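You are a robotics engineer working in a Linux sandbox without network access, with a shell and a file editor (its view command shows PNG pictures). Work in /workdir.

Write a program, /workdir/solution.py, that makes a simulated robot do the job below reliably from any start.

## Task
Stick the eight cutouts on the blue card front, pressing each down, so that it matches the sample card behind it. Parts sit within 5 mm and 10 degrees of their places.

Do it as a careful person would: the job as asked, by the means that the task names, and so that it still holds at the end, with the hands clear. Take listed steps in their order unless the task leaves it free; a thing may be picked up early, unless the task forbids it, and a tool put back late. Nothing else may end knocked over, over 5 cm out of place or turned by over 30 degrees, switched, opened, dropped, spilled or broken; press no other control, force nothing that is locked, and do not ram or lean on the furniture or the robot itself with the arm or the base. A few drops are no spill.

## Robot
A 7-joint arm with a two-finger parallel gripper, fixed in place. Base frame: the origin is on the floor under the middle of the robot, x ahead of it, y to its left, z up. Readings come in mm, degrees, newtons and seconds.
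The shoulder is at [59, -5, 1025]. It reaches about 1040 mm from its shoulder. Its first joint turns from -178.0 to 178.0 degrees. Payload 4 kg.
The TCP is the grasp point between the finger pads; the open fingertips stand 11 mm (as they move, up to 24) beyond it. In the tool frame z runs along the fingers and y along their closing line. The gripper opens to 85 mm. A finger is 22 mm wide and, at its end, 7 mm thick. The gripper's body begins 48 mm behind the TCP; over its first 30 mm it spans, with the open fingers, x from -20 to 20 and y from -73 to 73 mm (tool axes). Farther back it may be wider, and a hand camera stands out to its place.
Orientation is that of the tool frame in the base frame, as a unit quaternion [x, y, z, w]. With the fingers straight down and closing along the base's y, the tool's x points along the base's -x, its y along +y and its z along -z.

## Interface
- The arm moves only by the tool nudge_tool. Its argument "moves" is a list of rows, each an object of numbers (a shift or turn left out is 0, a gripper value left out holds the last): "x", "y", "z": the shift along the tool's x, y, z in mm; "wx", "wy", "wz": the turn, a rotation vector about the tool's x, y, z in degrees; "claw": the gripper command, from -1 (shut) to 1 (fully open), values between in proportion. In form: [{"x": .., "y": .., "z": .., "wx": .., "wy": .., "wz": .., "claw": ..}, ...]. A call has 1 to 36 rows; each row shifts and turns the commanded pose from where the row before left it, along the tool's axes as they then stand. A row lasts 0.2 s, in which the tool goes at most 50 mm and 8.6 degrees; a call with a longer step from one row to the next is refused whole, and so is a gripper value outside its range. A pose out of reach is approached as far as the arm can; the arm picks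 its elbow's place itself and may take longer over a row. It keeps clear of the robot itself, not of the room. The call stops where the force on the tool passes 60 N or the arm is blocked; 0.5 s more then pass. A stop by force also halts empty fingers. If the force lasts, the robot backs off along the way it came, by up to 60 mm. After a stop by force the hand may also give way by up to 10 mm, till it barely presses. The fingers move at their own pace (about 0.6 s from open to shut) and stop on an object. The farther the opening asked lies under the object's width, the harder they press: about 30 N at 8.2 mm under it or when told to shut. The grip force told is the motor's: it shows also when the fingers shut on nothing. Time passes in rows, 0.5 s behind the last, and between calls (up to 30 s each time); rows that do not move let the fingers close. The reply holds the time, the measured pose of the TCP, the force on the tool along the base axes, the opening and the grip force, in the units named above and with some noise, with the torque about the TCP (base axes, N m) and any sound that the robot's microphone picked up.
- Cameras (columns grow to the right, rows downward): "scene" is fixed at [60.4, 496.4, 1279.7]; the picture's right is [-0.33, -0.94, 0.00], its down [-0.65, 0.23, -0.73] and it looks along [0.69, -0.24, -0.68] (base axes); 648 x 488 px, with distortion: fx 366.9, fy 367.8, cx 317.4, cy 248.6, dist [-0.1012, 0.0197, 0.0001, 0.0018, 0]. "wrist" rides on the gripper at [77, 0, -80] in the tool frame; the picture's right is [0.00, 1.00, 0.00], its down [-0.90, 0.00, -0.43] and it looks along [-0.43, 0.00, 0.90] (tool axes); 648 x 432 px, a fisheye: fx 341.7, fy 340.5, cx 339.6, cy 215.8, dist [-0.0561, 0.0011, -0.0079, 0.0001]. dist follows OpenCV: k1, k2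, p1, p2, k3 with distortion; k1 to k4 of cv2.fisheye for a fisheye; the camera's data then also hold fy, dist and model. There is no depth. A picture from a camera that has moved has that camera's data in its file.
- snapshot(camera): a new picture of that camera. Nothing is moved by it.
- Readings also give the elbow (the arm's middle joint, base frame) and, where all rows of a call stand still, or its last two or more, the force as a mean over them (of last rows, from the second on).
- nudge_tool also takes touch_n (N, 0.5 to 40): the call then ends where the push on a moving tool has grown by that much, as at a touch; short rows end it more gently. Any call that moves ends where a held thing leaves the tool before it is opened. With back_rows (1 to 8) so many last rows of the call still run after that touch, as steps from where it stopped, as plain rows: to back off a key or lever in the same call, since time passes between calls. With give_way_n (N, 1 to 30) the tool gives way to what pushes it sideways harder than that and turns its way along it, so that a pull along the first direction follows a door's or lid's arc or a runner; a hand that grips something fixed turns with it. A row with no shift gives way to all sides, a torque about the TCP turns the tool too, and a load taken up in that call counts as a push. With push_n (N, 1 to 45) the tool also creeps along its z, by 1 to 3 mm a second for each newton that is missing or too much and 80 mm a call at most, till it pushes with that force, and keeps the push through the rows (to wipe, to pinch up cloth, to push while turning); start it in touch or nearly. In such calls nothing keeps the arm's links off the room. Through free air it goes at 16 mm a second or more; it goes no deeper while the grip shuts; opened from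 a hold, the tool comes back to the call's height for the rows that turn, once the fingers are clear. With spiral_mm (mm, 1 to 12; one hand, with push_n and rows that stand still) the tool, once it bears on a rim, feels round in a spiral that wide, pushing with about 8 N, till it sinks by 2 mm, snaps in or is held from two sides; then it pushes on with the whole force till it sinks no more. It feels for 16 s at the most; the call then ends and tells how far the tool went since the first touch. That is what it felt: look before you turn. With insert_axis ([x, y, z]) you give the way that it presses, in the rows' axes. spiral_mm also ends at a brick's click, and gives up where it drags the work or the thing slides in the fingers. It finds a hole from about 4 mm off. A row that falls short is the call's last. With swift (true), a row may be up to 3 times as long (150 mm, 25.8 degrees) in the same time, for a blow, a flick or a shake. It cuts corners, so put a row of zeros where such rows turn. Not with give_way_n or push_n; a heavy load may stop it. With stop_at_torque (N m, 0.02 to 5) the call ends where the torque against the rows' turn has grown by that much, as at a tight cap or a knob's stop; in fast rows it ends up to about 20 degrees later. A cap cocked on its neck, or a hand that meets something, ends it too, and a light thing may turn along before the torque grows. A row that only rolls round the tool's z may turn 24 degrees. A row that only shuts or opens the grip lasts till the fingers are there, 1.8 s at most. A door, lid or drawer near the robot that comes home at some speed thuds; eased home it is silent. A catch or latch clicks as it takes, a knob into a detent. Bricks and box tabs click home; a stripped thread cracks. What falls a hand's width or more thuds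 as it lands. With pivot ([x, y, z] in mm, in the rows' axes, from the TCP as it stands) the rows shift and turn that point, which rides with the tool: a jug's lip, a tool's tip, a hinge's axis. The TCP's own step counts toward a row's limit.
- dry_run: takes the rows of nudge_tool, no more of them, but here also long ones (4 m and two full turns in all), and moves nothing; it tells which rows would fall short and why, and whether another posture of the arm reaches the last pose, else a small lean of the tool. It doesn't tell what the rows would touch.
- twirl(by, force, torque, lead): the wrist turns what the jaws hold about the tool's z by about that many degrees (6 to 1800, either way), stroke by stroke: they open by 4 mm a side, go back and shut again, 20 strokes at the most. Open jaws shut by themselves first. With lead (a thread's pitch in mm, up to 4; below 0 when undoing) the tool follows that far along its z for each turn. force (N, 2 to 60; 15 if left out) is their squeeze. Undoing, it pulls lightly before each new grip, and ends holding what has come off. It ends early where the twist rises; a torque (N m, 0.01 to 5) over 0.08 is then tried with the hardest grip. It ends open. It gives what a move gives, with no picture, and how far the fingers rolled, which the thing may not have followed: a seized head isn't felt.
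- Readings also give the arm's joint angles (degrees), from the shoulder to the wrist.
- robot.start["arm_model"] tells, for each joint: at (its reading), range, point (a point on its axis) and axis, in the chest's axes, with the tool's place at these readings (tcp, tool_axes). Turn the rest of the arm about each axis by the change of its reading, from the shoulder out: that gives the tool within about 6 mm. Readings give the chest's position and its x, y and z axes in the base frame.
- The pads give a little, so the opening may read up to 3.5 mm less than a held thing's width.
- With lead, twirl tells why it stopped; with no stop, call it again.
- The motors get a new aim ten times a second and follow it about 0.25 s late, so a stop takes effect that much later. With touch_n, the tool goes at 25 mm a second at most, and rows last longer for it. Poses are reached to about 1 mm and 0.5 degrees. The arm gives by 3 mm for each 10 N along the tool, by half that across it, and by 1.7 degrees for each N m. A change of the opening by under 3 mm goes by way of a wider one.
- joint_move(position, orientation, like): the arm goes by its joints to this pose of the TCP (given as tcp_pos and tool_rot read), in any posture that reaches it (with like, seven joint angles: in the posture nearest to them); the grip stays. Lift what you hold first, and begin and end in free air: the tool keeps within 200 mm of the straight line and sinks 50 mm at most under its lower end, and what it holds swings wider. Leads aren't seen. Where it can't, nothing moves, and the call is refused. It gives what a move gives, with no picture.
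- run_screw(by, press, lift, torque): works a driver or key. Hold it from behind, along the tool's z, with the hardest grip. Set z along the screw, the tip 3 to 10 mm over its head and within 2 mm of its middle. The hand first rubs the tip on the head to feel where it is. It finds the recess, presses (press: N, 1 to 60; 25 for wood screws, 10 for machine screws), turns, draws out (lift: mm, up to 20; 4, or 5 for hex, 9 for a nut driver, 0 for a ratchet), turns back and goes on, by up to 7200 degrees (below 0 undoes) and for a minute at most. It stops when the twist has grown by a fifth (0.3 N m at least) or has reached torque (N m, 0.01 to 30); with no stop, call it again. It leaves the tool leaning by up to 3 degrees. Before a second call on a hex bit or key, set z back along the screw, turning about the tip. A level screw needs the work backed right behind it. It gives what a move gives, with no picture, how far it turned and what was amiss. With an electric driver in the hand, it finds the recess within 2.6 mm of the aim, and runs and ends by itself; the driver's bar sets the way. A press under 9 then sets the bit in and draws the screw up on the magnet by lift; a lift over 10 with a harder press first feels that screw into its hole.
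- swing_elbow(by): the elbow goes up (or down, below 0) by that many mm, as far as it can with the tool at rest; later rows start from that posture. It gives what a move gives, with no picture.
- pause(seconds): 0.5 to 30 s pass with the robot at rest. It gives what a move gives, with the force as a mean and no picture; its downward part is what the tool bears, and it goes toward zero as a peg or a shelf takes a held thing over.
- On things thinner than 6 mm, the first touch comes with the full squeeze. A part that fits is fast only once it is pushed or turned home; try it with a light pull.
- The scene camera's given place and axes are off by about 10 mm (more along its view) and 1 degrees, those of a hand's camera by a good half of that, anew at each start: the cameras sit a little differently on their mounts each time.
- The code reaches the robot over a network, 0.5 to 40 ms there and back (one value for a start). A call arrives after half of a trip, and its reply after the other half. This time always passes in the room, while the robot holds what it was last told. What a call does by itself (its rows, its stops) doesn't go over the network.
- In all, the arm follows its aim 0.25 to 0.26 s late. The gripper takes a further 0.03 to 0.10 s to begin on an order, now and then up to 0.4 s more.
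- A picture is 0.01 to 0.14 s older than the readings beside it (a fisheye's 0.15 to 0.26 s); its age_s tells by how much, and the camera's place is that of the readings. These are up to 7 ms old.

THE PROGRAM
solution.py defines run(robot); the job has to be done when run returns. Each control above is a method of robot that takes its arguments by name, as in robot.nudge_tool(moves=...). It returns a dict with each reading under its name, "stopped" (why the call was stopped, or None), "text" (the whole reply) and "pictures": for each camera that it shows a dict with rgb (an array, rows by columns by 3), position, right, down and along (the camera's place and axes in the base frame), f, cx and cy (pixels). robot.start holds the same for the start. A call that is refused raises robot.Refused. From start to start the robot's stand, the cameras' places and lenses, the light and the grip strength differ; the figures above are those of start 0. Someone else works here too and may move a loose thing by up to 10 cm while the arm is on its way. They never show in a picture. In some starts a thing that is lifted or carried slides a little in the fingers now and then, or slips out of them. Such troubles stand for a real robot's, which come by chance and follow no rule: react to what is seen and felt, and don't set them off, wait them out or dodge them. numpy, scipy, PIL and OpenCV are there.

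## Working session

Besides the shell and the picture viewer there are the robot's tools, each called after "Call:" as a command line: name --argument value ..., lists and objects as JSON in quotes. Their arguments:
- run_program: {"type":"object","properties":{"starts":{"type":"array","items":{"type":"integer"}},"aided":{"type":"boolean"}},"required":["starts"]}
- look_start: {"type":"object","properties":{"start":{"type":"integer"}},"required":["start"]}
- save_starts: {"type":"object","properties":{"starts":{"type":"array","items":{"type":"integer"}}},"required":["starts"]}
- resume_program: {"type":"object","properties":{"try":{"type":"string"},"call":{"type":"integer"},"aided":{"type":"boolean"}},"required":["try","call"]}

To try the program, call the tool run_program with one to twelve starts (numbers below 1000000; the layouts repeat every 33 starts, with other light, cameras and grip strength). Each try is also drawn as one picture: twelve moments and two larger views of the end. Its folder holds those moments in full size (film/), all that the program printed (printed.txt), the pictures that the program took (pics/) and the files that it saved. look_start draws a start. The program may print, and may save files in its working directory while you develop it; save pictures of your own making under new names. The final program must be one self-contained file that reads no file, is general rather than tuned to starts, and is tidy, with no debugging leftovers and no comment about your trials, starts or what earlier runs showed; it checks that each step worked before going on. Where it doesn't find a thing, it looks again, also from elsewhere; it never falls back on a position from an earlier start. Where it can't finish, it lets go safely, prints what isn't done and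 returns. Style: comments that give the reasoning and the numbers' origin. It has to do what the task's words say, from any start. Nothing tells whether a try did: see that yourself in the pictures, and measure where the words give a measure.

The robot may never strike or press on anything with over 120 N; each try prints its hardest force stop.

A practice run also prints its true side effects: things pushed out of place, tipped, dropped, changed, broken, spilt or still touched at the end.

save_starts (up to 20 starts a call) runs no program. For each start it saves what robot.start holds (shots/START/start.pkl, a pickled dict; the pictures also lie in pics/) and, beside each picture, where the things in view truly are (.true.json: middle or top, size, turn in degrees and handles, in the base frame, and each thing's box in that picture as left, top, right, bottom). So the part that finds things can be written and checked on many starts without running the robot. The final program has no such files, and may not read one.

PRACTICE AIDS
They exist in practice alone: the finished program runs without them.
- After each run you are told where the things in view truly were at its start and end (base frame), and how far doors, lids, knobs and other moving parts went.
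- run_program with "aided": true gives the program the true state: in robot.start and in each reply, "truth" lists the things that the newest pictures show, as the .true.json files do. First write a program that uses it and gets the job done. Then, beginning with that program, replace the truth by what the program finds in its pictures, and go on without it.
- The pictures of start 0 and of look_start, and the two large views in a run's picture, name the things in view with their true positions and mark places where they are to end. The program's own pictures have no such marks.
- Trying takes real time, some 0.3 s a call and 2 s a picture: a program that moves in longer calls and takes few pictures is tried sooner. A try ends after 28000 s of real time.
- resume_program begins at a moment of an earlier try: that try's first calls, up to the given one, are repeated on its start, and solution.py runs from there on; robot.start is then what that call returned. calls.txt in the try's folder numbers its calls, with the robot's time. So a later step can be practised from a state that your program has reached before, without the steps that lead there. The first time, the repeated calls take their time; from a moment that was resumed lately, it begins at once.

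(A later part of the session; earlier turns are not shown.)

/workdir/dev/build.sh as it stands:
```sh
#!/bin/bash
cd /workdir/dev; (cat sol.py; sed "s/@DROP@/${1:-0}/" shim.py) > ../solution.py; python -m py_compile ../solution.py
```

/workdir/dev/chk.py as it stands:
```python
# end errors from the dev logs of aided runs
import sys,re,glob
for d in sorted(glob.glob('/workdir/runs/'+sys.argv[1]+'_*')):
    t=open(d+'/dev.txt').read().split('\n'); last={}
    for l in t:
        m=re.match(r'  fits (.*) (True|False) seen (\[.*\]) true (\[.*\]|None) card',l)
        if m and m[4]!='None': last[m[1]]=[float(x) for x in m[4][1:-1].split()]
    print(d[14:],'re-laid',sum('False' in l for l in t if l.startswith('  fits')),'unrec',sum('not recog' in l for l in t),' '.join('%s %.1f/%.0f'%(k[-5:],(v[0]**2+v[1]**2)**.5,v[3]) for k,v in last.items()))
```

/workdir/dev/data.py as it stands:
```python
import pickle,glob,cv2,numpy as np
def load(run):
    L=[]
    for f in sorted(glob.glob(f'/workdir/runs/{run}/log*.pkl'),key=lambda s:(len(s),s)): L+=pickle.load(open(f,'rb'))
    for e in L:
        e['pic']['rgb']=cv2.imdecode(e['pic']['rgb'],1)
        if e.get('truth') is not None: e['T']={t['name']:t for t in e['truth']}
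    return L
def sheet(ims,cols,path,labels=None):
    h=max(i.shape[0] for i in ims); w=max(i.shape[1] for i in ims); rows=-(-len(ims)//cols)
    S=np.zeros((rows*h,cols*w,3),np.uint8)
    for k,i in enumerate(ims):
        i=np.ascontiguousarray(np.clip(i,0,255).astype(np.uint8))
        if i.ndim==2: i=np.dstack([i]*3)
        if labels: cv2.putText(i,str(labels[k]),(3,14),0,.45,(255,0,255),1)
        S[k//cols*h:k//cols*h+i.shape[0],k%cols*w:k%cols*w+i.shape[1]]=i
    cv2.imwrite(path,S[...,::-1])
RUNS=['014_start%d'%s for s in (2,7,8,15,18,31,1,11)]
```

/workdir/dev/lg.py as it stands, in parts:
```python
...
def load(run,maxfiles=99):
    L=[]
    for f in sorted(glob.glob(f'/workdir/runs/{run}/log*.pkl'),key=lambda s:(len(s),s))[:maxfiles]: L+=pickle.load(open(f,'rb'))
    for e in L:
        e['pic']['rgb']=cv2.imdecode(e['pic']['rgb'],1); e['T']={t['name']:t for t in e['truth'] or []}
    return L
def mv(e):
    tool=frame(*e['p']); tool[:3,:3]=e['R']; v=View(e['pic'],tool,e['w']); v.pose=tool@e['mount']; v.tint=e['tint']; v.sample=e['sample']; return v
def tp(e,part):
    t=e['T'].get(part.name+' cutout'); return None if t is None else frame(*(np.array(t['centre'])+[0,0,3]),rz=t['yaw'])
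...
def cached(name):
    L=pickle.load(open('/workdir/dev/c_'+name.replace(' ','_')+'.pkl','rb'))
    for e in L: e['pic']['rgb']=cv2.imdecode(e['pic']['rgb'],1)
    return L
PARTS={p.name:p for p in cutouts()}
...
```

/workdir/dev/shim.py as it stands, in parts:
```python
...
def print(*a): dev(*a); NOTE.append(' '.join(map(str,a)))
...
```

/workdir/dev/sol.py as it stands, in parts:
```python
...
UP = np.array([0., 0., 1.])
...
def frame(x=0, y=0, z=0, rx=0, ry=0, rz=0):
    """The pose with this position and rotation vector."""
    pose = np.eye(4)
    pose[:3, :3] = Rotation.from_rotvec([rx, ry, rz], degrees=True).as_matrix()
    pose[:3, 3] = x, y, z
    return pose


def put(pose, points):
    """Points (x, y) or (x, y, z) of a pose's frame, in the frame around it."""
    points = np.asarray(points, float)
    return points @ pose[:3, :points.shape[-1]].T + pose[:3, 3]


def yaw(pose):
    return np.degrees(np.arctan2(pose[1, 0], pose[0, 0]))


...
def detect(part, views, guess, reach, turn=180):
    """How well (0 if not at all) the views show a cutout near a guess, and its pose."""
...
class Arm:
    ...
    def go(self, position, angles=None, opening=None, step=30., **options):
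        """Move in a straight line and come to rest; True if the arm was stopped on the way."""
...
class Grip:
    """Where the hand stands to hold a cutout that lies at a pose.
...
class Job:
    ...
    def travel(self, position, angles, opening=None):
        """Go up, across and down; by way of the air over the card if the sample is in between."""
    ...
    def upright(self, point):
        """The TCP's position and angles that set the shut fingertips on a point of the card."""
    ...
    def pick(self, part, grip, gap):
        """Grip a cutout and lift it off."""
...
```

```bash
cd /workdir/dev; cat lg.py; cat > /tmp/x.py <<'EOF'
import sys; sys.path.insert(0,'/workdir/dev')
from lg import *
p=PARTS['sand bank']
for e in cached('sand bank'):
    if e['run']=='018_start15' and e['i']==14:
        v=mv(e); t=tp(e,p)
        print(t[:3,3],yaw(t), [x for x in e['truth'] if 'sand' in x['name']])
        print(detect(p,[v],t,15,30))
        cv2.imwrite('/workdir/dev/v.png',v.rgb[...,::-1].astype(np.uint8))
EOF
python /tmp/x.py
```

```text
import sys,pickle,glob,cv2,numpy as np
sys.path.insert(0,'/workdir/dev')
from sol import *
import sol
from data import sheet
np.set_printoptions(precision=2,suppress=True,linewidth=200)
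def load(run,maxfiles=99):
    L=[]
    for f in sorted(glob.glob(f'/workdir/runs/{run}/log*.pkl'),key=lambda s:(len(s),s))[:maxfiles]: L+=pickle.load(open(f,'rb'))
    for e in L:
        e['pic']['rgb']=cv2.imdecode(e['pic']['rgb'],1); e['T']={t['name']:t for t in e['truth'] or []}
    return L
def mv(e):
    tool=frame(*e['p']); tool[:3,:3]=e['R']; v=View(e['pic'],tool,e['w']); v.pose=tool@e['mount']; v.tint=e['tint']; v.sample=e['sample']; return v
def tp(e,part):
    t=e['T'].get(part.name+' cutout'); return None if t is None else frame(*(np.array(t['centre'])+[0,0,3]),rz=t['yaw'])
def dif(a,b):
    d=inv(a)@b; return np.r_[d[:3,3],yaw(d),np.degrees(np.arccos(min(1,d[2,2])))]
def rect(v,pose,r=45,g=.25,shape=None,fit=None):
    im=np.ascontiguousarray(v.colours(put(pose,lattice(r,g)))[::-1].astype(np.uint8)); n=im.shape[0]//2
    if shape is not None:
        pts=shape.rim if fit is None else put(inv(pose)@fit,shape.rim)[:,:2]
        for x,y in pts: cv2.circle(im,(int(round(n+x/g)),int(round(n-y/g))),0,(255,0,255),-1)
    return im
def cached(name):
    L=pickle.load(open('/workdir/dev/c_'+name.replace(' ','_')+'.pkl','rb'))
    for e in L: e['pic']['rgb']=cv2.imdecode(e['pic']['rgb'],1)
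    return L
PARTS={p.name:p for p in cutouts()}
def flat(e,p): return (e['T'][p.name+' cutout'].get('tilt') or 0)<2
def preps():
    for run,L in pickle.load(open('/workdir/dev/prep.pkl','rb')).items():
        L=[dict(e,pic=dict(e['pic'],rgb=cv2.imdecode(e['pic']['rgb'],1)),T={t['name']:t for t in e['truth'] or []}) for e in L]
        yield run,LTraceback (most recent call last):
  File "/tmp/x.py", line 7, in <module>
    print(t[:3,3],yaw(t), [x for x in e['truth'] if 'sand' in x['name']])
                                      ~^^^^^^^^^
KeyError: 'truth'
```

View /workdir/dev/v.png

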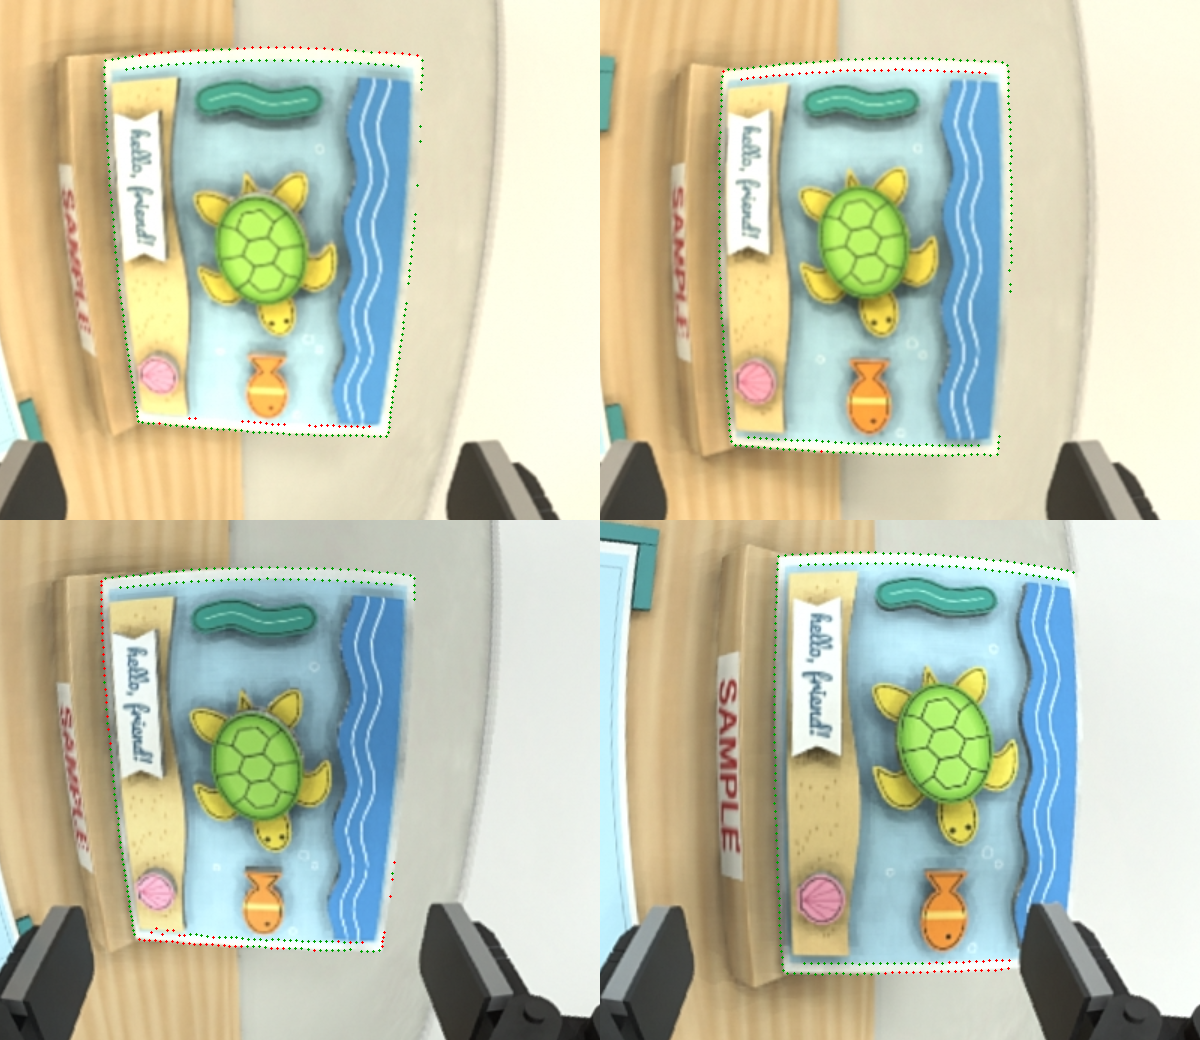

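```bash
cd /workdir/dev; sed -i "s/\[x for x in e\['truth'\] if 'sand' in x\['name'\]\]/e['T']['sand bank cutout']/" /tmp/x.py; python /tmp/x.py
```

```text
[399. 374. 762.] -46.99999999999999 {'name': 'sand bank cutout', 'centre': [399.0, 374.0, 759.0], 'size': [156.0, 28.0, 6.0], 'yaw': -47.0, 'tilt': 0, 'foot_top_z': [756.0, 762.0]}
(0, array([[  0.66,   0.68,  -0.31, 399.97],
       [ -0.71,   0.7 ,   0.01, 374.06],
       [  0.22,   0.22,   0.95, 758.79],
       [  0.  ,   0.  ,   0.  ,   1.  ]]))
```

View /workdir/dev/v.png

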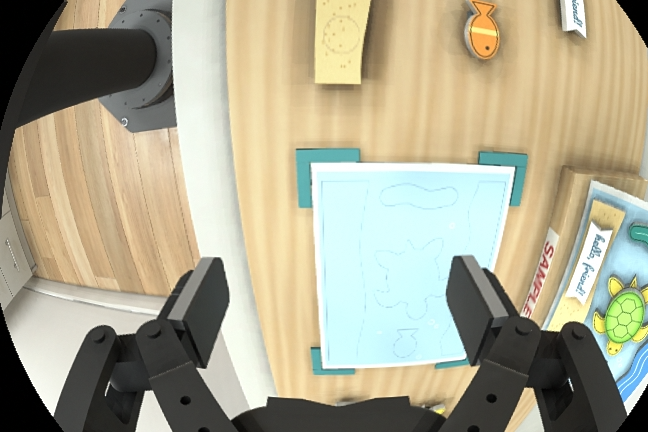

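```bash
cd /workdir/dev; ./build.sh 0
```

```text
(no output)
```

Call:
run_program --starts '[54,55,56,57,58,59]' --aided true

```text
start 54: the program ran to its end; ended at 661 s after 344 calls; force stops 0; side effects: none; picture: runs/023_start54/film.png
truly, at the start (base frame, mm): sand bank cutout middle [431.0, 339.0, 759.0], turned -45.0 degrees; wave cutout middle [735.0, 35.0, 759.0], turned -45.0 degrees; turtle body cutout middle [774.0, 110.0, 759.0], turned -45.0 degrees; seaweed cutout middle [838.0, 46.0, 759.0], turned -45.0 degrees; fish cutout middle [516.0, 361.0, 759.0], turned -45.0 degrees; turtle shell cutout middle [453.0, 424.0, 759.0], turned -45.0 degrees; greeting cutout middle [534.0, 442.0, 759.0], turned -45.0 degrees; seashell cutout middle [845.0, 145.0, 759.0], turned -45.0 degrees; blue card front middle [615.0, 219.0, 750.0], turned -45.0 degrees; card project board middle [651.0, 255.0, 748.0], turned -45.0 degrees; sample card middle [724.0, 328.0, 807.0], turned -45.0 degrees
truly, at the end (base frame, mm): sand bank cutout middle [587.0, 189.0, 754.0], turned -45.0 degrees; wave cutout middle [650.0, 251.0, 754.0], turned -45.0 degrees; turtle body cutout middle [614.0, 224.0, 754.0], turned -33.0 degrees; seaweed cutout middle [568.0, 269.0, 754.0], turned -47.0 degrees; fish cutout middle [662.0, 180.0, 754.0], turned -45.0 degrees; turtle shell cutout middle [613.0, 226.0, 760.0], turned -33.0 degrees; greeting cutout middle [559.0, 211.0, 760.0], turned -45.0 degrees; seashell cutout middle [620.0, 152.0, 760.0], turned -45.0 degrees; blue card front middle [616.0, 219.0, 750.0], turned -45.0 degrees; card project board middle [651.0, 255.0, 748.0], turned -45.0 degrees; sample card middle [725.0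, 329.0, 807.0], turned -45.0 degrees
All eight cutouts are pressed down in their places.
cpu 69 pictures 67 fmax 15

start 55: the program ran to its end; ended at 643 s after 336 calls; force stops 0; side effects: none; picture: runs/023_start55/film.png
truly, at the start (base frame, mm): sand bank cutout middle [396.0, 445.0, 759.0], turned -45.0 degrees; wave cutout middle [700.0, 141.0, 759.0], turned -45.0 degrees; turtle body cutout middle [739.0, 216.0, 759.0], turned -45.0 degrees; seaweed cutout middle [802.0, 152.0, 759.0], turned -45.0 degrees; fish cutout middle [480.0, 467.0, 759.0], turned -45.0 degrees; turtle shell cutout middle [417.0, 530.0, 759.0], turned -45.0 degrees; greeting cutout middle [499.0, 548.0, 759.0], turned -45.0 degrees; seashell cutout middle [809.0, 251.0, 759.0], turned -45.0 degrees; blue card front middle [580.0, 325.0, 750.0], turned -45.0 degrees; card project board middle [615.0, 361.0, 748.0], turned -45.0 degrees; sample card middle [689.0, 434.0, 807.0], turned -45.0 degrees
truly, at the end (base frame, mm): sand bank cutout middle [553.0, 299.0, 754.0], turned -45.0 degrees; wave cutout middle [617.0, 361.0, 757.0], turned -45.0 degrees; turtle body cutout middle [585.0, 333.0, 756.0], turned -33.0 degrees; seaweed cutout middle [537.0, 378.0, 756.0], turned -46.0 degrees; fish cutout middle [629.0, 291.0, 756.0], turned -45.0 degrees; turtle shell cutout middle [580.0, 337.0, 762.0], turned -33.0 degrees; greeting cutout middle [527.0, 321.0, 760.0], turned -46.0 degrees; seashell cutout middle [588.0, 259.0, 760.0], turned -45.0 degrees; blue card front middle [584.0, 329.0, 752.0], turned -45.0 degrees; card project board middle [616.0, 361.0, 748.0], turned -45.0 degrees; sample card middle [689.0, 435.0, 807.0],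 turned -45.0 degrees
All eight cutouts are pressed down in their places.
cpu 67 pictures 67 fmax 14

start 56: the program ran to its end; ended at 566 s after 286 calls; force stops 0; side effects: none; picture: runs/023_start56/film.png
truly, at the start (base frame, mm): sand bank cutout middle [396.0, 375.0, 759.0], turned -45.0 degrees; wave cutout middle [700.0, 71.0, 759.0], turned -45.0 degrees; turtle body cutout middle [739.0, 145.0, 759.0], turned -45.0 degrees; seaweed cutout middle [802.0, 81.0, 759.0], turned -45.0 degrees; fish cutout middle [480.0, 396.0, 759.0], turned -45.0 degrees; turtle shell cutout middle [417.0, 460.0, 759.0], turned -45.0 degrees; greeting cutout middle [499.0, 477.0, 759.0], turned -45.0 degrees; seashell cutout middle [809.0, 180.0, 759.0], turned -45.0 degrees; blue card front middle [580.0, 255.0, 750.0], turned -45.0 degrees; card project board middle [615.0, 290.0, 748.0], turned -45.0 degrees; sample card middle [689.0, 364.0, 807.0], turned -45.0 degrees
truly, at the end (base frame, mm): sand bank cutout middle [550.0, 225.0, 754.0], turned -45.0 degrees; wave cutout middle [614.0, 288.0, 754.0], turned -45.0 degrees; turtle body cutout middle [581.0, 260.0, 754.0], turned -33.0 degrees; seaweed cutout middle [534.0, 302.0, 754.0], turned -45.0 degrees; fish cutout middle [626.0, 215.0, 754.0], turned -45.0 degrees; turtle shell cutout middle [577.0, 261.0, 760.0], turned -33.0 degrees; greeting cutout middle [526.0, 245.0, 760.0], turned -45.0 degrees; seashell cutout middle [584.0, 187.0, 760.0], turned -46.0 degrees; blue card front middle [581.0, 255.0, 750.0], turned -45.0 degrees; card project board middle [616.0, 290.0, 748.0], turned -45.0 degrees; sample card middle [689.0, 364.0, 807.0], turned -45.0 degrees
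   STOP 133 stopped in row 9: the held thing left the tool; the commanded pose is ; Trying the seaweed again: it slipped out of the fingers.; All eight cutouts are pressed down in their places.
cpu 73 pictures 63 fmax 13

start 57: the program ran to its end; ended at 494 s after 248 calls; force stops 0; side effects: none; picture: runs/023_start57/film.png
truly, at the start (base frame, mm): sand bank cutout middle [361.0, 410.0, 759.0], turned -45.0 degrees; wave cutout middle [665.0, 106.0, 759.0], turned -45.0 degrees; turtle body cutout middle [703.0, 181.0, 759.0], turned -45.0 degrees; seaweed cutout middle [767.0, 116.0, 759.0], turned -45.0 degrees; fish cutout middle [445.0, 432.0, 759.0], turned -45.0 degrees; turtle shell cutout middle [382.0, 495.0, 759.0], turned -45.0 degrees; greeting cutout middle [463.0, 513.0, 759.0], turned -45.0 degrees; seashell cutout middle [774.0, 215.0, 759.0], turned -45.0 degrees
truly, at the end (base frame, mm): sand bank cutout middle [515.0, 259.0, 754.0], turned -45.0 degrees; wave cutout middle [577.0, 322.0, 754.0], turned -45.0 degrees; turtle body cutout middle [544.0, 294.0, 754.0], turned -32.0 degrees; seaweed cutout middle [498.0, 339.0, 754.0], turned -45.0 degrees; fish cutout middle [589.0, 251.0, 754.0], turned -45.0 degrees; turtle shell cutout middle [541.0, 297.0, 760.0], turned -32.0 degrees; greeting cutout middle [487.0, 282.0, 760.0], turned -45.0 degrees; seashell cutout middle [550.0, 222.0, 760.0], turned -45.0 degrees; blue card front middle [545.0, 290.0, 750.0], turned -45.0 degrees; card project board middle [580.0, 325.0, 748.0], turned -45.0 degrees; sample card middle [654.0, 399.0, 807.0], turned -45.0 degrees
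All eight cutouts are pressed down in their places.
cpu 69 pictures 52 fmax 14

start 58: the program ran to its end; ended at 498 s after 247 calls; force stops 0; side effects: none; picture: runs/023_start58/film.png
truly, at the start (base frame, mm): sand bank cutout middle [361.0, 339.0, 759.0], turned -45.0 degrees; wave cutout middle [665.0, 35.0, 759.0], turned -45.0 degrees; turtle body cutout middle [703.0, 110.0, 759.0], turned -45.0 degrees; seaweed cutout middle [767.0, 46.0, 759.0], turned -45.0 degrees; fish cutout middle [445.0, 361.0, 759.0], turned -45.0 degrees; turtle shell cutout middle [382.0, 424.0, 759.0], turned -45.0 degrees; greeting cutout middle [463.0, 442.0, 759.0], turned -45.0 degrees; seashell cutout middle [774.0, 145.0, 759.0], turned -45.0 degrees; blue card front middle [544.0, 219.0, 750.0], turned -45.0 degrees; card project board middle [580.0, 255.0, 748.0], turned -45.0 degrees
truly, at the end (base frame, mm): sand bank cutout middle [514.0, 189.0, 754.0], turned -45.0 degrees; wave cutout middle [576.0, 252.0, 754.0], turned -45.0 degrees; turtle body cutout middle [544.0, 223.0, 754.0], turned -33.0 degrees; seaweed cutout middle [498.0, 269.0, 754.0], turned -47.0 degrees; fish cutout middle [590.0, 180.0, 754.0], turned -45.0 degrees; turtle shell cutout middle [540.0, 227.0, 760.0], turned -34.0 degrees; greeting cutout middle [488.0, 210.0, 760.0], turned -45.0 degrees; seashell cutout middle [551.0, 153.0, 760.0], turned -46.0 degrees; blue card front middle [545.0, 220.0, 750.0], turned -45.0 degrees; card project board middle [580.0, 255.0, 748.0], turned -45.0 degrees; sample card middle [654.0, 329.0, 807.0], turned -45.0 degrees
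Trying the wave again: it slipped out of the fingers.; All eight cutouts are pressed down in their places.
cpu 69 pictures 52 fmax 14

start 59: the program ran to its end; ended at 603 s after 311 calls; force stops 0; side effects: none; picture: runs/023_start59/film.png
truly, at the start (base frame, mm): sand bank cutout middle [396.0, 445.0, 759.0], turned -45.0 degrees; wave cutout middle [700.0, 141.0, 759.0], turned -45.0 degrees; turtle body cutout middle [739.0, 216.0, 759.0], turned -45.0 degrees; seaweed cutout middle [802.0, 152.0, 759.0], turned -45.0 degrees; fish cutout middle [480.0, 467.0, 759.0], turned -45.0 degrees; turtle shell cutout middle [417.0, 530.0, 759.0], turned -45.0 degrees; greeting cutout middle [499.0, 548.0, 759.0], turned -45.0 degrees; seashell cutout middle [809.0, 251.0, 759.0], turned -45.0 degrees; blue card front middle [580.0, 325.0, 750.0], turned -45.0 degrees; card project board middle [615.0, 361.0, 748.0], turned -45.0 degrees; sample card middle [689.0, 434.0, 807.0], turned -45.0 degrees
truly, at the end (base frame, mm): sand bank cutout middle [550.0, 293.0, 754.0], turned -45.0 degrees; wave cutout middle [615.0, 359.0, 754.0], turned -45.0 degrees; turtle body cutout middle [579.0, 331.0, 754.0], turned -33.0 degrees; seaweed cutout middle [533.0, 373.0, 754.0], turned -45.0 degrees; fish cutout middle [624.0, 286.0, 754.0], turned -45.0 degrees; turtle shell cutout middle [577.0, 333.0, 760.0], turned -33.0 degrees; greeting cutout middle [525.0, 317.0, 760.0], turned -45.0 degrees; seashell cutout middle [585.0, 257.0, 760.0], turned -45.0 degrees; blue card front middle [581.0, 326.0, 750.0], turned -45.0 degrees; card project board middle [616.0, 361.0, 748.0], turned -45.0 degrees; sample card middle [689.0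, 435.0, 807.0], turned -45.0 degrees
All eight cutouts are pressed down in their places.
cpu 81 pictures 63 fmax 15
```

```bash
cd /workdir/dev; python chk.py 023; cat ../runs/023_start55/dev.txt | cut -c1-220
```

```text
023_start54 re-laid 1 unrec 0  bank 2.0/-0 wave 1.4/-0  body 1.7/-0 aweed 1.7/-2 fish 0.7/-0 shell 1.3/1 eting 0.6/-180 shell 2.0/1
023_start55 re-laid 1 unrec 0  bank 0.5/1 wave 0.9/0  body 1.4/1 aweed 0.3/-0 fish 1.4/1 shell 0.5/0 eting 1.0/-0 shell 1.5/-0
023_start56 re-laid 1 unrec 2  bank 1.5/0 wave 1.1/-0  body 1.1/-0 aweed 1.8/0 fish 0.7/0 shell 1.3/-0 eting 2.7/-180 shell 1.5/-1
023_start57 re-laid 0 unrec 0  bank 0.9/0 wave 1.2/-0  body 1.2/1 aweed 0.8/0 fish 1.3/0 shell 0.4/0 eting 1.5/-180 shell 0.5/3
023_start58 re-laid 0 unrec 0  bank 0.3/0 wave 2.0/-0  body 1.8/-0 aweed 1.0/-2 fish 0.8/0 shell 0.9/-2 eting 1.7/-180 shell 2.2/-3
023_start59 re-laid 1 unrec 0  bank 1.3/0 wave 1.7/-0  body 1.6/-0 aweed 0.7/0 fish 1.9/0 shell 0.7/-0 eting 0.9/0 shell 0.6/-2
card [574.3 316.8 754.9] -45.232114918181416
felt [574.3 316.8 751.3]
cal [579.8 325.3 751.3] -45.02 mount [ 80.4   8.6 -76.8] tint [ 97.8  98.8 103.3]
sample [  0.1 162.   65.7]  bank[ -0.  -44.1   6.   -0. ] wave[-0.3 46.1  6.   0.3]  body[-4.   2.9  6.  12.1] aweed[-68.2   0.1   6.    0. ] fish[59.2  4.   6.  -0.1] shell[-8.5  1.8 12.  12.4] eting[-34.5 -46.2  12.   
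survey  bank[ 0.2 -0.3  0.3  0.3] wave[ 0.4 -0.4  0.3  0.2]  body[ 1.2 -0.4  0.3  0. ] aweed[ 2.7 -0.2  0.3 -0.3] fish[ 2.4  0.2  0.3 -0.8] shell[0.8 0.3 0.3 0.1] eting[  1.3   0.6   0.3 179.7] shell[1.9 1.1 0.3 1.4]
75s call 32 log 12 measure sand bank err [-0.5  0.5  0.3 -0. ] tilt 1 true 0 at [-215.1  -44.9   11.     0. ]
  grip [0. 0. 0.] [-45.   0.   0.] gap 6 width 27.9
  held 27.7
  hand: seen [-0.1  0.5  0.  -0.6] true [-0.2  0.  -0.6 -1. ] 0
  fits sand bank True seen [-0.4  1.   0.  -0.1] true [-0.3  0.6 -0.3 -0. ] card [580.  325.5] -44.9
  push 12.3 [-4.8, -0.5, 12.3] 780.7
  push 11.9 [-3.1, -1.7, 11.9] 780.6
  push 11.9 [-2.8, -2.0, 11.9] 780.6
  fits sand bank True seen [-0.4  1.1  0.  -0.1] true [-0.2  1.  -0.3 -0. ] card [580.5 325.3] -44.9
143s call 67 log 17 measure wave err [-0.5  0.6  0.3 -0. ] tilt 0 true 0 at [214.2 -45.5  11.   -0.1]
  grip [0. 0. 0.] [-45.   0.   0.] gap 6 width 22.3
  held 22.9
  hand: seen [ 0.2  0.4  0.  -1.7] true [ 0.4 -0.2 -0.6 -1.4] 0
  fits wave True seen [0.7 0.1 0.  0.2] true [-0.  -0.2 -0.3 -0.3] card [580.8 325.4] -45.0
  push 12.5 [-4.8, -3.2, 12.5] 780.8
  push 11.6 [-3.6, -4.2, 11.6] 780.6
  push 12.8 [-5.5, -3.3, 12.8] 780.5
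  fits wave True seen [0.9 0.2 0.  0.2] true [ 0.2 -0.2 -0.3 -0.2] card [580.6 325.5] -45.1
210s call 102 log 22 measure turtle body err [ 0.1  0.4  0.3 -0.2] tilt 0 true 0 at [189.5  35.2  11.   -0.1]
  grip [  0.   0. -90.] [-135.2    3.     0. ] gap 6 width 71.9
  held 71.6
  hand: seen [-0.4 -0.1  0.  -0. ] true [-0.8 -0.1 -0.2  0.3] 0
  fits turtle body True seen [-0.1 -2.1  0.   0.2] true [-0.6 -2.  -0.3 -0. ] card [580.4 325.5] -45.1
252s call 125 log 26 measure turtle body err [ 0.2 -0.   0.5  0.2] tilt 1 true 0 at [-3.4  0.7  6.3 12.3]
  grip [  0.   0. -90.] [-122.8    0.     0. ] gap 6 width 71.9
  held 71.6
  hand: seen [1.3 0.1 0.  0.2] true [ 0.4 -0.3 -0.8 -0.2] 0
  fits turtle body True seen [-1.  -0.9  0.   0.3] true [-1.  -0.9  2.7  0.4] card [581.  326.4] -45.6
  push 11.3 [-4.3, -1.8, 11.3] 783.7
295s call 149 log 30 measure turtle body err [ 0.6 -0.1 -2.3 -0.2] tilt 1 true 0 at [-4.7  1.5  6.4 12.4]
  grip [  0.   0. -90.] [-123.2    0.     0. ] gap 6 width 71.9
  held 71.7
  hand: seen [ 0.  -1.8  0.  -0.1] true [-0.1  1.   2.7  0.2] 0
  fits turtle body False seen [0.7 2.4 0.  0.2] true [0.5 2.2 2.7 0.4] card [582.1 325.6] -45.5
324s call 166 log 33 measure turtle body err [ 0.1  0.  -2.5 -0.3] tilt 0 true 0 at [-3.9  5.2  6.2 12.3]
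  grip [  0.   0. -90.] [-123.3    0.     0. ] gap 6 width 71.9
  held 71.7
  hand: seen [-0.1 -1.7  0.  -0. ] true [0.3 0.6 2.5 0.3] 0
  fits turtle body True seen [-0.1  1.8  0.  -0.1] true [-1.3  1.5  2.7 -0.3] card [582.9 325.2] -45.8
  push 12.3 [-3.1, -1.2, 12.3] 783.9
367s call 190 log 37 measure turtle body err [ 1.  -0.1 -2.6  0.3] tilt 0 true 0 at [-4.   4.4  6.2 11.9]
  grip [  0.   0. -90.] [-123.7    0.     0. ] gap 6 width 71.9
  held 71.8
  hand: seen [ 0.1 -1.8 -0.  -0.1] true [-0.5 -0.2  1.2 -0.3] 1
  fits turtle body True seen [ 1.4 -0.6  0.   0.5] true [ 1.  -0.8  1.7  0.8] card [582.3 327.4] -45.9
  push 12.8 [-3.1, -4.2, 12.8] 782.5
  fits turtle body True seen [ 0.9 -0.6  0.   0.7] true [ 0.3 -0.8  1.7  0.9] card [582.9 327. ] -46.0
413s call 216 log 42 measure seaweed err [ 0.8  0.3  0.3 -0.2] tilt 0 true 0 at [278.8  36.5  11.    0.8]
  grip [  0.   -9.5 -93. ] [-138.2    9.     0. ] gap 6 width 14.5
  held 12.8
  hand: seen [  3.3   0.8   0.  -14.6] true [  1.9   0.1  -1.2 -16.7] 11
  fits seaweed True seen [-0.2 -0.6  0.  -0.8] true [-0.7 -1.   1.7 -0. ] card [582.6 327. ] -46.0
  push 10.9 [-3.1, -2.6, 10.9] 782.2
  fits seaweed True seen [-0.2 -0.3  0.  -0.9] true [-0.6 -1.1  1.7 -0.1] card [582.6 327.2] -45.9
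458s call 241 log 47 measure fish err [0.1 0.1 0.3 0. ] tilt 1 true 0 at [-171.    24.4   11.     0.9]
  grip [0. 0. 0.] [-45.   0.   0.] gap 6 width 19.7
  held 19.2
  hand: seen [-0.4  0.8 -0.   0.7] true [ 0.   0.7 -0.1  0.4] 1
  fits fish True seen [-0.8  0.8  0.   0.6] true [-1.2  1.2  1.7  1. ] card [582.9 327.1] -45.9
  push 11.6 [-4.0, -2.8, 11.6] 782.2
  fits fish True seen [-0.4  1.3  0.   0.6] true [-0.8  1.   1.7  1. ] card [582.9 327.5] -46.0
502s call 266 log 52 measure turtle shell err [ 0.1 -0.2  0.3  0.2] tilt 1 true 0 at [-260.8   22.7   11.     1.2]
  grip [0. 0. 0.] [-44.8   0.    0. ] gap 6 width 36.5
  held 36.1
  hand: seen [-0.2  0.4  0.  -0.5] true [-0.4 -0.4  0.  -0.2] 0
  fits turtle shell True seen [-0.7  0.9  0.   0.4] true [-1.3  1.2  1.7  0.8] card [583.1 326.9] -46.1
  push 11.6 [-3.5, -3.4, 11.6] 788.4
  fits turtle shell True seen [-0.4  1.   0.   0.2] true [-0.3  0.8  1.7  0.6] card [583.5 327.8] -46.0
547s call 290 log 57 measure greeting err [-0.1  0.5  0.3 -0.1] tilt 0 true 0 at [-217.1   92.8   11.     0.9]
  grip [0. 0. 0.] [-45.1   0.    0. ] gap 6 width 18.0
  held 17.8
  hand: seen [ 0.   1.1 -0.  -0.4] true [ 0.3  1.  -0.2 -0.4] 0
  fits greeting True seen [-0.4  0.   0.  -0.4] true [-0.6 -0.4 -0.3 -0.6] card [582.8 327.7] -45.5
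  push 13.4 [-2.0, -3.0, 13.4] 787.0
  fits greeting True seen [-0.4  0.   0.  -0.5] true [-0.6  0.1 -0.3 -0.7] card [583.4 328.4] -45.4
595s call 314 log 62 measure seashell err [-0.  -0.2  0.2  0.2] tilt 5 true 0 at [214.2 106.8  11.    0.6]
  grip [  0.   0. -90.] [-135.   18.    0.] gap 6 width 20.6
  held 19.7
  hand: seen [ 0.3 -0.  -0.   0.9] true [ 0.2 -0.2  0.3 -0.3] 2
  fits seashell True seen [ 0.4 -0.6  0.   0.8] true [ 0.  -0.9 -0.3  0. ] card [584.2 328.4] -45.8
  push 12.7 [-1.9, -2.1, 12.7] 786.9
  fits seashell True seen [ 0.6 -0.6  0.   0.7] true [ 0.7 -1.  -0.3  0. ] card [584.8 329. ] -45.8
  fits sand bank True seen [-0.7  0.4  0.   0.4] true [-0.5  0.2 -0.3  0.8] card [584.8 329.2] -45.7
  fits wave True seen [0.4 0.3 0.  0.1] true [ 0.  -0.9  2.7  0.4] card [584.8 329.2] -45.7
  fits turtle body True seen [ 1.6 -0.7  0.   0.5] true [ 1.3 -0.4  1.7  0.6] card [584.8 329.2] -45.7
  fits seaweed True seen [-0.5 -0.3  0.  -0.5] true [-0.1 -0.3  1.7 -0.3] card [584.8 329.2] -45.7
  fits fish True seen [0.3 1.4 0.  0.3] true [-1.   1.   1.7  0.8] card [584.8 329.2] -45.7
  fits turtle shell True seen [ 0.   0.9  0.  -0. ] true [-0.4  0.3  1.7  0.4] card [584.8 329.2] -45.7
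  fits greeting True seen [-1.2 -0.5  0.   2.2] true [-0.  -1.  -0.3 -0.3] card [584.8 329.2] -45.7
  fits seashell True seen [ 0.6 -0.9  0.   0.8] true [ 0.8 -1.3 -0.3 -0.1] card [584.8 329.2] -45.7
All eight cutouts are pressed down in their places.
```

View /workdir/runs/023_start55/film.png

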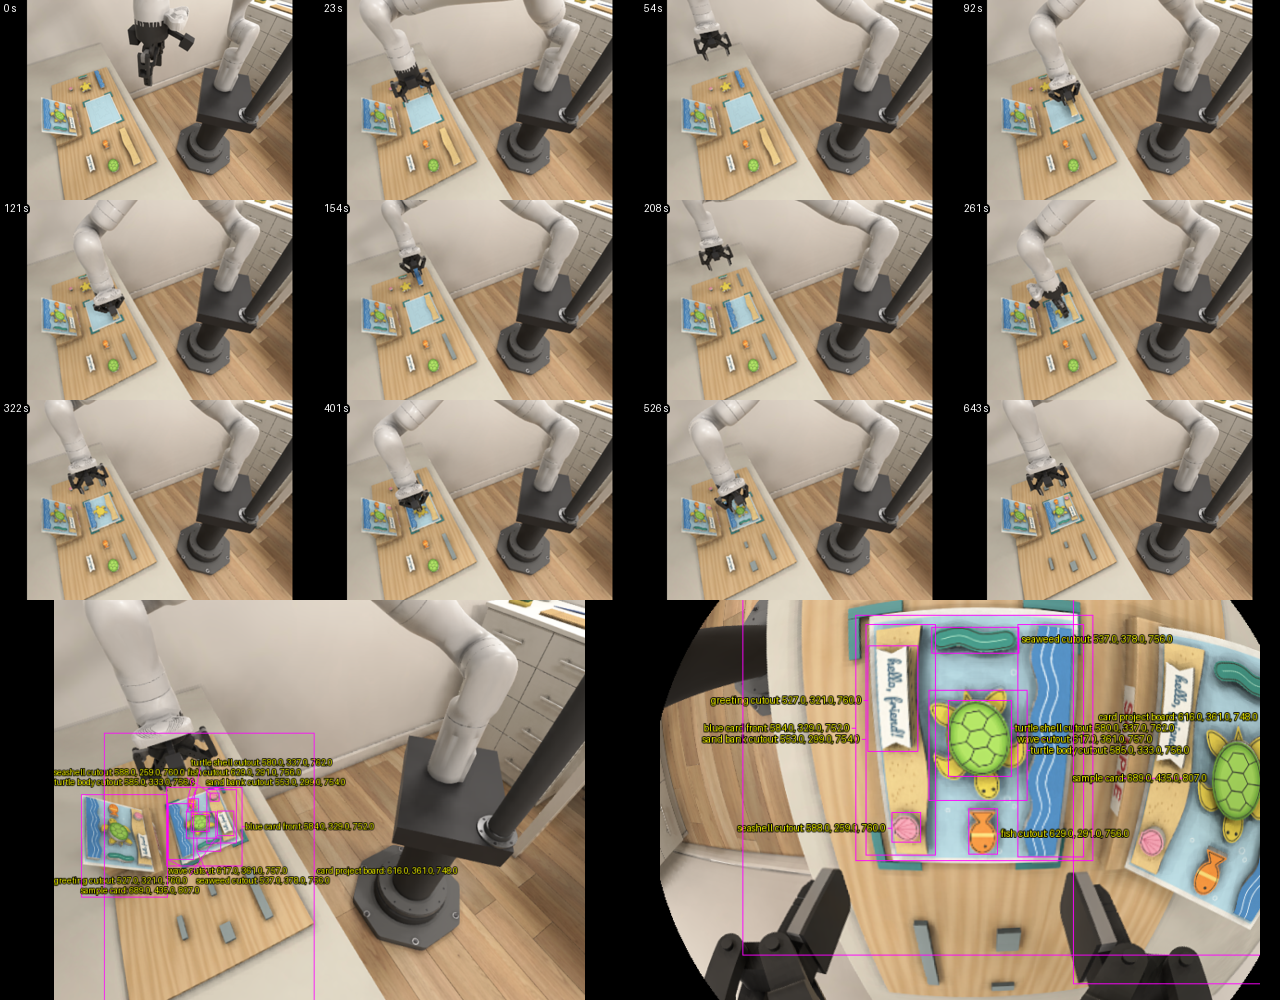

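```bash
cd /workdir/dev; cat > /tmp/x.py <<'EOF'
import sys; sys.path.insert(0,'/workdir/dev')
from lg import *
L=load('023_start55',2)
ims=[]
for i in range(23,40):
    e=L[i]; print(i,e['call'],e['tag'],e['T'].get('blue card front'),e['T'].get('turtle body cutout',{}).get('centre'))
for i in (25,27,28,31):
    ims.append(L[i]['pic']['rgb'][...,::-1])
cv2.imwrite('v.png',np.vstack([np.hstack(ims[:2]),np.hstack(ims[2:])]))
EOF
python /tmp/x.py; sed -n 110,150p ../runs/023_start55/calls.txt | cut -c1-200
```

```text
23 111 as_main/_run_code/assemble/move/put_down turtle body {'name': 'blue card front', 'centre': [581.0, 326.0, 750.0], 'size': [178.0, 127.0, 2.0], 'yaw': -45.0, 'tilt': 0, 'foot_top_z': [749.0, 751.0]} [581.0, 331.0, 776.0]
24 117 n_module_as_main/_run_code/assemble/find turtle body {'name': 'blue card front', 'centre': [581.0, 326.0, 750.0], 'size': [178.0, 127.0, 2.0], 'yaw': -45.0, 'tilt': 0, 'foot_top_z': [749.0, 751.0]} [578.0, 329.0, 754.0]
25 123 n_module_as_main/_run_code/assemble/find turtle body {'name': 'blue card front', 'centre': [581.0, 326.0, 750.0], 'size': [178.0, 127.0, 2.0], 'yaw': -45.0, 'tilt': 0, 'foot_top_z': [749.0, 751.0]} [578.0, 329.0, 754.0]
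26 125 _as_main/_run_code/assemble/move/measure turtle body {'name': 'blue card front', 'centre': [581.0, 326.0, 750.0], 'size': [178.0, 127.0, 2.0], 'yaw': -45.0, 'tilt': 0, 'foot_top_z': [749.0, 751.0]} [578.0, 329.0, 754.0]
27 134 as_main/_run_code/assemble/move/put_down turtle body {'name': 'blue card front', 'centre': [582.0, 328.0, 771.0], 'size': [178.0, 127.0, 2.0], 'yaw': -45.0, 'tilt': 0, 'foot_top_z': [770.0, 772.0]} [579.0, 331.0, 775.0]
28 140 n_module_as_main/_run_code/assemble/find turtle body {'name': 'blue card front', 'centre': [581.0, 328.0, 753.0], 'size': [178.0, 127.0, 2.0], 'yaw': -45.0, 'tilt': 0, 'foot_top_z': [752.0, 754.0]} [579.0, 331.0, 757.0]
29 147 n_module_as_main/_run_code/assemble/find turtle body {'name': 'blue card front', 'centre': [581.0, 328.0, 753.0], 'size': [178.0, 127.0, 2.0], 'yaw': -45.0, 'tilt': 0, 'foot_top_z': [752.0, 754.0]} [579.0, 331.0, 757.0]
30 149 _as_main/_run_code/assemble/move/measure turtle body {'name': 'blue card front', 'centre': [581.0, 328.0, 753.0], 'size': [178.0, 127.0, 2.0], 'yaw': -45.0, 'tilt': 0, 'foot_top_z': [752.0, 754.0]} [579.0, 331.0, 757.0]
31 158 as_main/_run_code/assemble/move/put_down turtle body {'name': 'blue card front', 'centre': [582.0, 328.0, 753.0], 'size': [178.0, 127.0, 2.0], 'yaw': -46.0, 'tilt': 0, 'foot_top_z': [752.0, 754.0]} [582.0, 332.0, 777.0]
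32 164 n_module_as_main/_run_code/assemble/find turtle body {'name': 'blue card front', 'centre': [582.0, 328.0, 753.0], 'size': [178.0, 127.0, 2.0], 'yaw': -46.0, 'tilt': 0, 'foot_top_z': [752.0, 754.0]} [583.0, 332.0, 757.0]
33 166 _as_main/_run_code/assemble/move/measure turtle body {'name': 'blue card front', 'centre': [582.0, 328.0, 753.0], 'size': [178.0, 127.0, 2.0], 'yaw': -46.0, 'tilt': 0, 'foot_top_z': [752.0, 754.0]} [583.0, 332.0, 757.0]
34 175 as_main/_run_code/assemble/move/put_down turtle body {'name': 'blue card front', 'centre': [582.0, 327.0, 753.0], 'size': [178.0, 127.0, 2.0], 'yaw': -46.0, 'tilt': 1, 'foot_top_z': [751.0, 755.0]} [581.0, 332.0, 776.0]
35 181 n_module_as_main/_run_code/assemble/find turtle body {'name': 'blue card front', 'centre': [582.0, 328.0, 753.0], 'size': [178.0, 127.0, 2.0], 'yaw': -46.0, 'tilt': 0, 'foot_top_z': [752.0, 754.0]} [582.0, 332.0, 757.0]
36 188 n_module_as_main/_run_code/assemble/find turtle body {'name': 'blue card front', 'centre': [582.0, 328.0, 753.0], 'size': [178.0, 127.0, 2.0], 'yaw': -46.0, 'tilt': 0, 'foot_top_z': [752.0, 754.0]} [582.0, 332.0, 757.0]
37 190 _as_main/_run_code/assemble/move/measure turtle body {'name': 'blue card front', 'centre': [582.0, 328.0, 753.0], 'size': [178.0, 127.0, 2.0], 'yaw': -46.0, 'tilt': 0, 'foot_top_z': [752.0, 754.0]} [582.0, 332.0, 757.0]
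38 199 as_main/_run_code/assemble/move/put_down turtle body {'name': 'blue card front', 'centre': [582.0, 327.0, 752.0], 'size': [178.0, 127.0, 2.0], 'yaw': -45.0, 'tilt': 1, 'foot_top_z': [749.0, 754.0]} [582.0, 330.0, 776.0]
39 205 n_module_as_main/_run_code/assemble/find turtle body {'name': 'blue card front', 'centre': [582.0, 327.0, 752.0], 'size': [178.0, 127.0, 2.0], 'yaw': -45.0, 'tilt': 1, 'foot_top_z': [749.0, 754.0]} [582.0, 331.0, 756.0]
110 227.6 s nudge_tool
111 227.6 s snapshot
112 229.0 s nudge_tool
113 233.3 s nudge_tool
114 234.4 s nudge_tool
115 236.1 s nudge_tool
116 239.3 s nudge_tool
117 239.3 s snapshot
118 241.2 s nudge_tool
119 245.5 s nudge_tool
120 247.5 s nudge_tool
121 248.6 s nudge_tool
122 250.2 s nudge_tool
123 250.2 s snapshot
124 252.1 s nudge_tool
125 252.1 s snapshot
126 255.7 s nudge_tool
127 256.8 s nudge_tool
128 260.8 s nudge_tool
129 263.2 s nudge_tool
130 264.9 s nudge_tool
131 266.5 s nudge_tool
132 267.6 s nudge_tool
133 268.7 s nudge_tool
134 268.8 s snapshot
135 270.0 s nudge_tool
136 273.6 s nudge_tool
137 274.9 s nudge_tool
138 276.7 s nudge_tool
139 279.6 s nudge_tool
140 279.6 s snapshot
141 281.5 s nudge_tool
142 285.7 s nudge_tool
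143 288.2 s nudge_tool
144 290.1 s nudge_tool
145 291.5 s nudge_tool
146 293.0 s nudge_tool
147 293.1 s snapshot
148 295.0 s nudge_tool
149 295.1 s snapshot
150 298.4 s nudge_tool
```

View /workdir/dev/v.png

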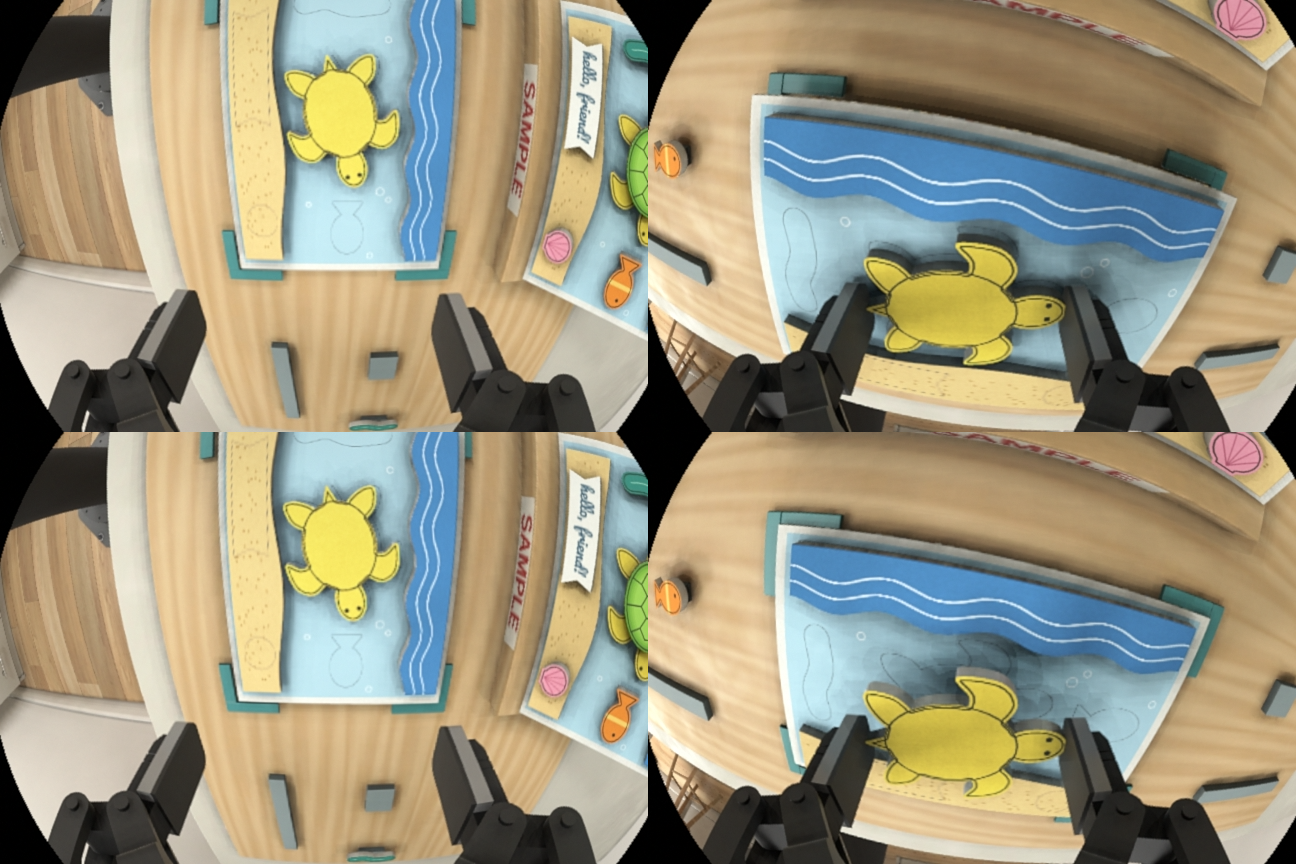

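```bash
cd /workdir/dev; tail -2 ../runs/023_start57/calls.txt; cat > exp_base.py <<'EOF'

# ================= EXPERIMENT
np.set_printoptions(precision=1, suppress=True, linewidth=200)
def truth(robot):
    T={}
    for cam in ('scene','wrist'):
        T.update({t['name']:t for t in robot.snapshot(camera=cam).get('truth') or []})
    return T
def tp(T,name,top=3):
    t=T[name]; return frame(*(np.array(t['centre'])+[0,0,top]),rz=t['yaw'])
def show(T,tag):
    print(tag,' | '.join('%s %s %s t%s'%(k.replace(' cutout','')[-6:],[int(c) for c in t['centre']],int(t['yaw']),t.get('tilt')) for k,t in T.items() if 'sample' not in k and 'board' not in k))
def setup(robot):
    st=dict(robot.start); 
    r=robot.pause(seconds=.5); r2=robot.snapshot(camera='wrist')
    robot.start.update(r); robot.start['pictures']=r2['pictures']; robot.start.setdefault('chest position',[0,0,1025])
    job=Job(robot); T=truth(robot); job.card=tp(T,'blue card front',1)
    job.P={p.name:p for p in job.parts}
    for p in job.parts:
        if p.name+' cutout' in T: p.pose=tp(T,p.name+' cutout'); p.place=inv(job.card)@p.pose
    return job,T
EOF
cat > exp1.py <<'EOF'
def run(robot):
    job,T=setup(robot); arm=job.arm; show(T,'start')
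    # holder height
    for uv in ((-81.5,-68.5),(0,-75),(30,25)):
        pos,ang=job.upright(put(job.card,uv)); job.travel(pos+15*UP,ang,0); s=arm.go(pos-10*UP,step=.7,touch_n=2)
        print('touch',uv,s,arm.position[2]-pos[2]); arm.go(arm.position+12*UP,step=3)
    p=job.P['turtle shell']; g=Grip(arm,p,p.pose,(0,0,0),0)
    job.pick(p,g,6); show(truth(robot),'lifted 10')
    arm.go(arm.position+150*UP,step=8); show(truth(robot),'lifted 160')
    arm.go(arm.position,arm.angles+[0,0,60],step=8); robot.pause(seconds=2); show(truth(robot),'tilted')
EOF
cat sol.py exp_base.py exp1.py > ../solution.py
```

```text
247 494.3 s nudge_tool
248 494.3 s snapshot
```

Call:
resume_program --try "023_start57" --call 248 --aided true

```text
start 57: the program ran to its end; ended at 553 s after 35 calls; force stops 0; side effects: tc shell is still touched; picture: runs/024_start57/film.png
truly, at the start (base frame, mm): sand bank cutout middle [361.0, 410.0, 759.0], turned -45.0 degrees; wave cutout middle [665.0, 106.0, 759.0], turned -45.0 degrees; turtle body cutout middle [703.0, 181.0, 759.0], turned -45.0 degrees; seaweed cutout middle [767.0, 116.0, 759.0], turned -45.0 degrees; fish cutout middle [445.0, 432.0, 759.0], turned -45.0 degrees; turtle shell cutout middle [382.0, 495.0, 759.0], turned -45.0 degrees; greeting cutout middle [463.0, 513.0, 759.0], turned -45.0 degrees; seashell cutout middle [774.0, 215.0, 759.0], turned -45.0 degrees
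truly, at the end (base frame, mm): sand bank cutout middle [514.0, 258.0, 754.0], turned -45.0 degrees; wave cutout middle [576.0, 322.0, 754.0], turned -45.0 degrees; turtle body cutout middle [543.0, 292.0, 754.0], turned -32.0 degrees; seaweed cutout middle [496.0, 337.0, 754.0], turned -44.0 degrees; fish cutout middle [589.0, 249.0, 754.0], turned -45.0 degrees; turtle shell cutout middle [551.0, 314.0, 929.0], turned -32.0 degrees; greeting cutout middle [488.0, 280.0, 760.0], turned -45.0 degrees; seashell cutout middle [550.0, 220.0, 760.0], turned -44.0 degrees; blue card front middle [545.0, 290.0, 750.0], turned -45.0 degrees; card project board middle [580.0, 325.0, 748.0], turned -45.0 degrees; sample card middle [654.0, 399.0, 807.0], turned -45.0 degrees
start d bank [515, 258, 754] -45 t0 | wave [576, 322, 754] -45 t0 | e body [544, 292, 754] -32 t0 | eaweed [497, 337, 754] -44 t0 | fish [590, 250, 754] -45 t0 |  shell [541, 297, 760] -32 t0 | eeting [489, 281, 760] -45 t0 | ashell [550, 220, 760] -44 t0 |  front [545, 290, 750] -45 t0
touch (-81.5, -68.5) True 1.2666691169264368
touch (0, -75) True -1.9333308830736087
touch (30, 25) True -0.2333308830735632
lifted 10 d bank [514, 258, 754] -45 t0 | wave [576, 322, 754] -45 t0 | e body [543, 292, 754] -32 t0 | eaweed [496, 337, 754] -44 t0 | fish [589, 249, 754] -45 t0 |  shell [542, 298, 769] -33 t0 | eeting [488, 280, 760] -45 t0 | ashell [550, 220, 760] -44 t0 |  front [545, 290, 750] -45 t0
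lifted 160 d bank [514, 258, 754] -45 t0 | wave [576, 322, 754] -45 t0 | e body [543, 292, 754] -32 t0 | eaweed [496, 337, 754] -44 t0 | fish [589, 249, 754] -45 t0 |  shell [542, 299, 920] -33 t0 | eeting [488, 280, 760] -45 t0 | ashell [550, 220, 760] -44 t0 |  front [545, 290, 750] -45 t0
tilted d bank [514, 258, 754] -45 t0 | wave [576, 322, 754] -45 t0 | e body [543, 292, 754] -32 t0 | eaweed [496, 337, 754] -44 t0 | fish [589, 249, 754] -45 t0 |  shell [551, 314, 929] -32 t60 | eeting [488, 280, 760] -45 t0 | ashell [550, 220, 760] -44 t0 |  front [545, 290, 750] -45 t0
```

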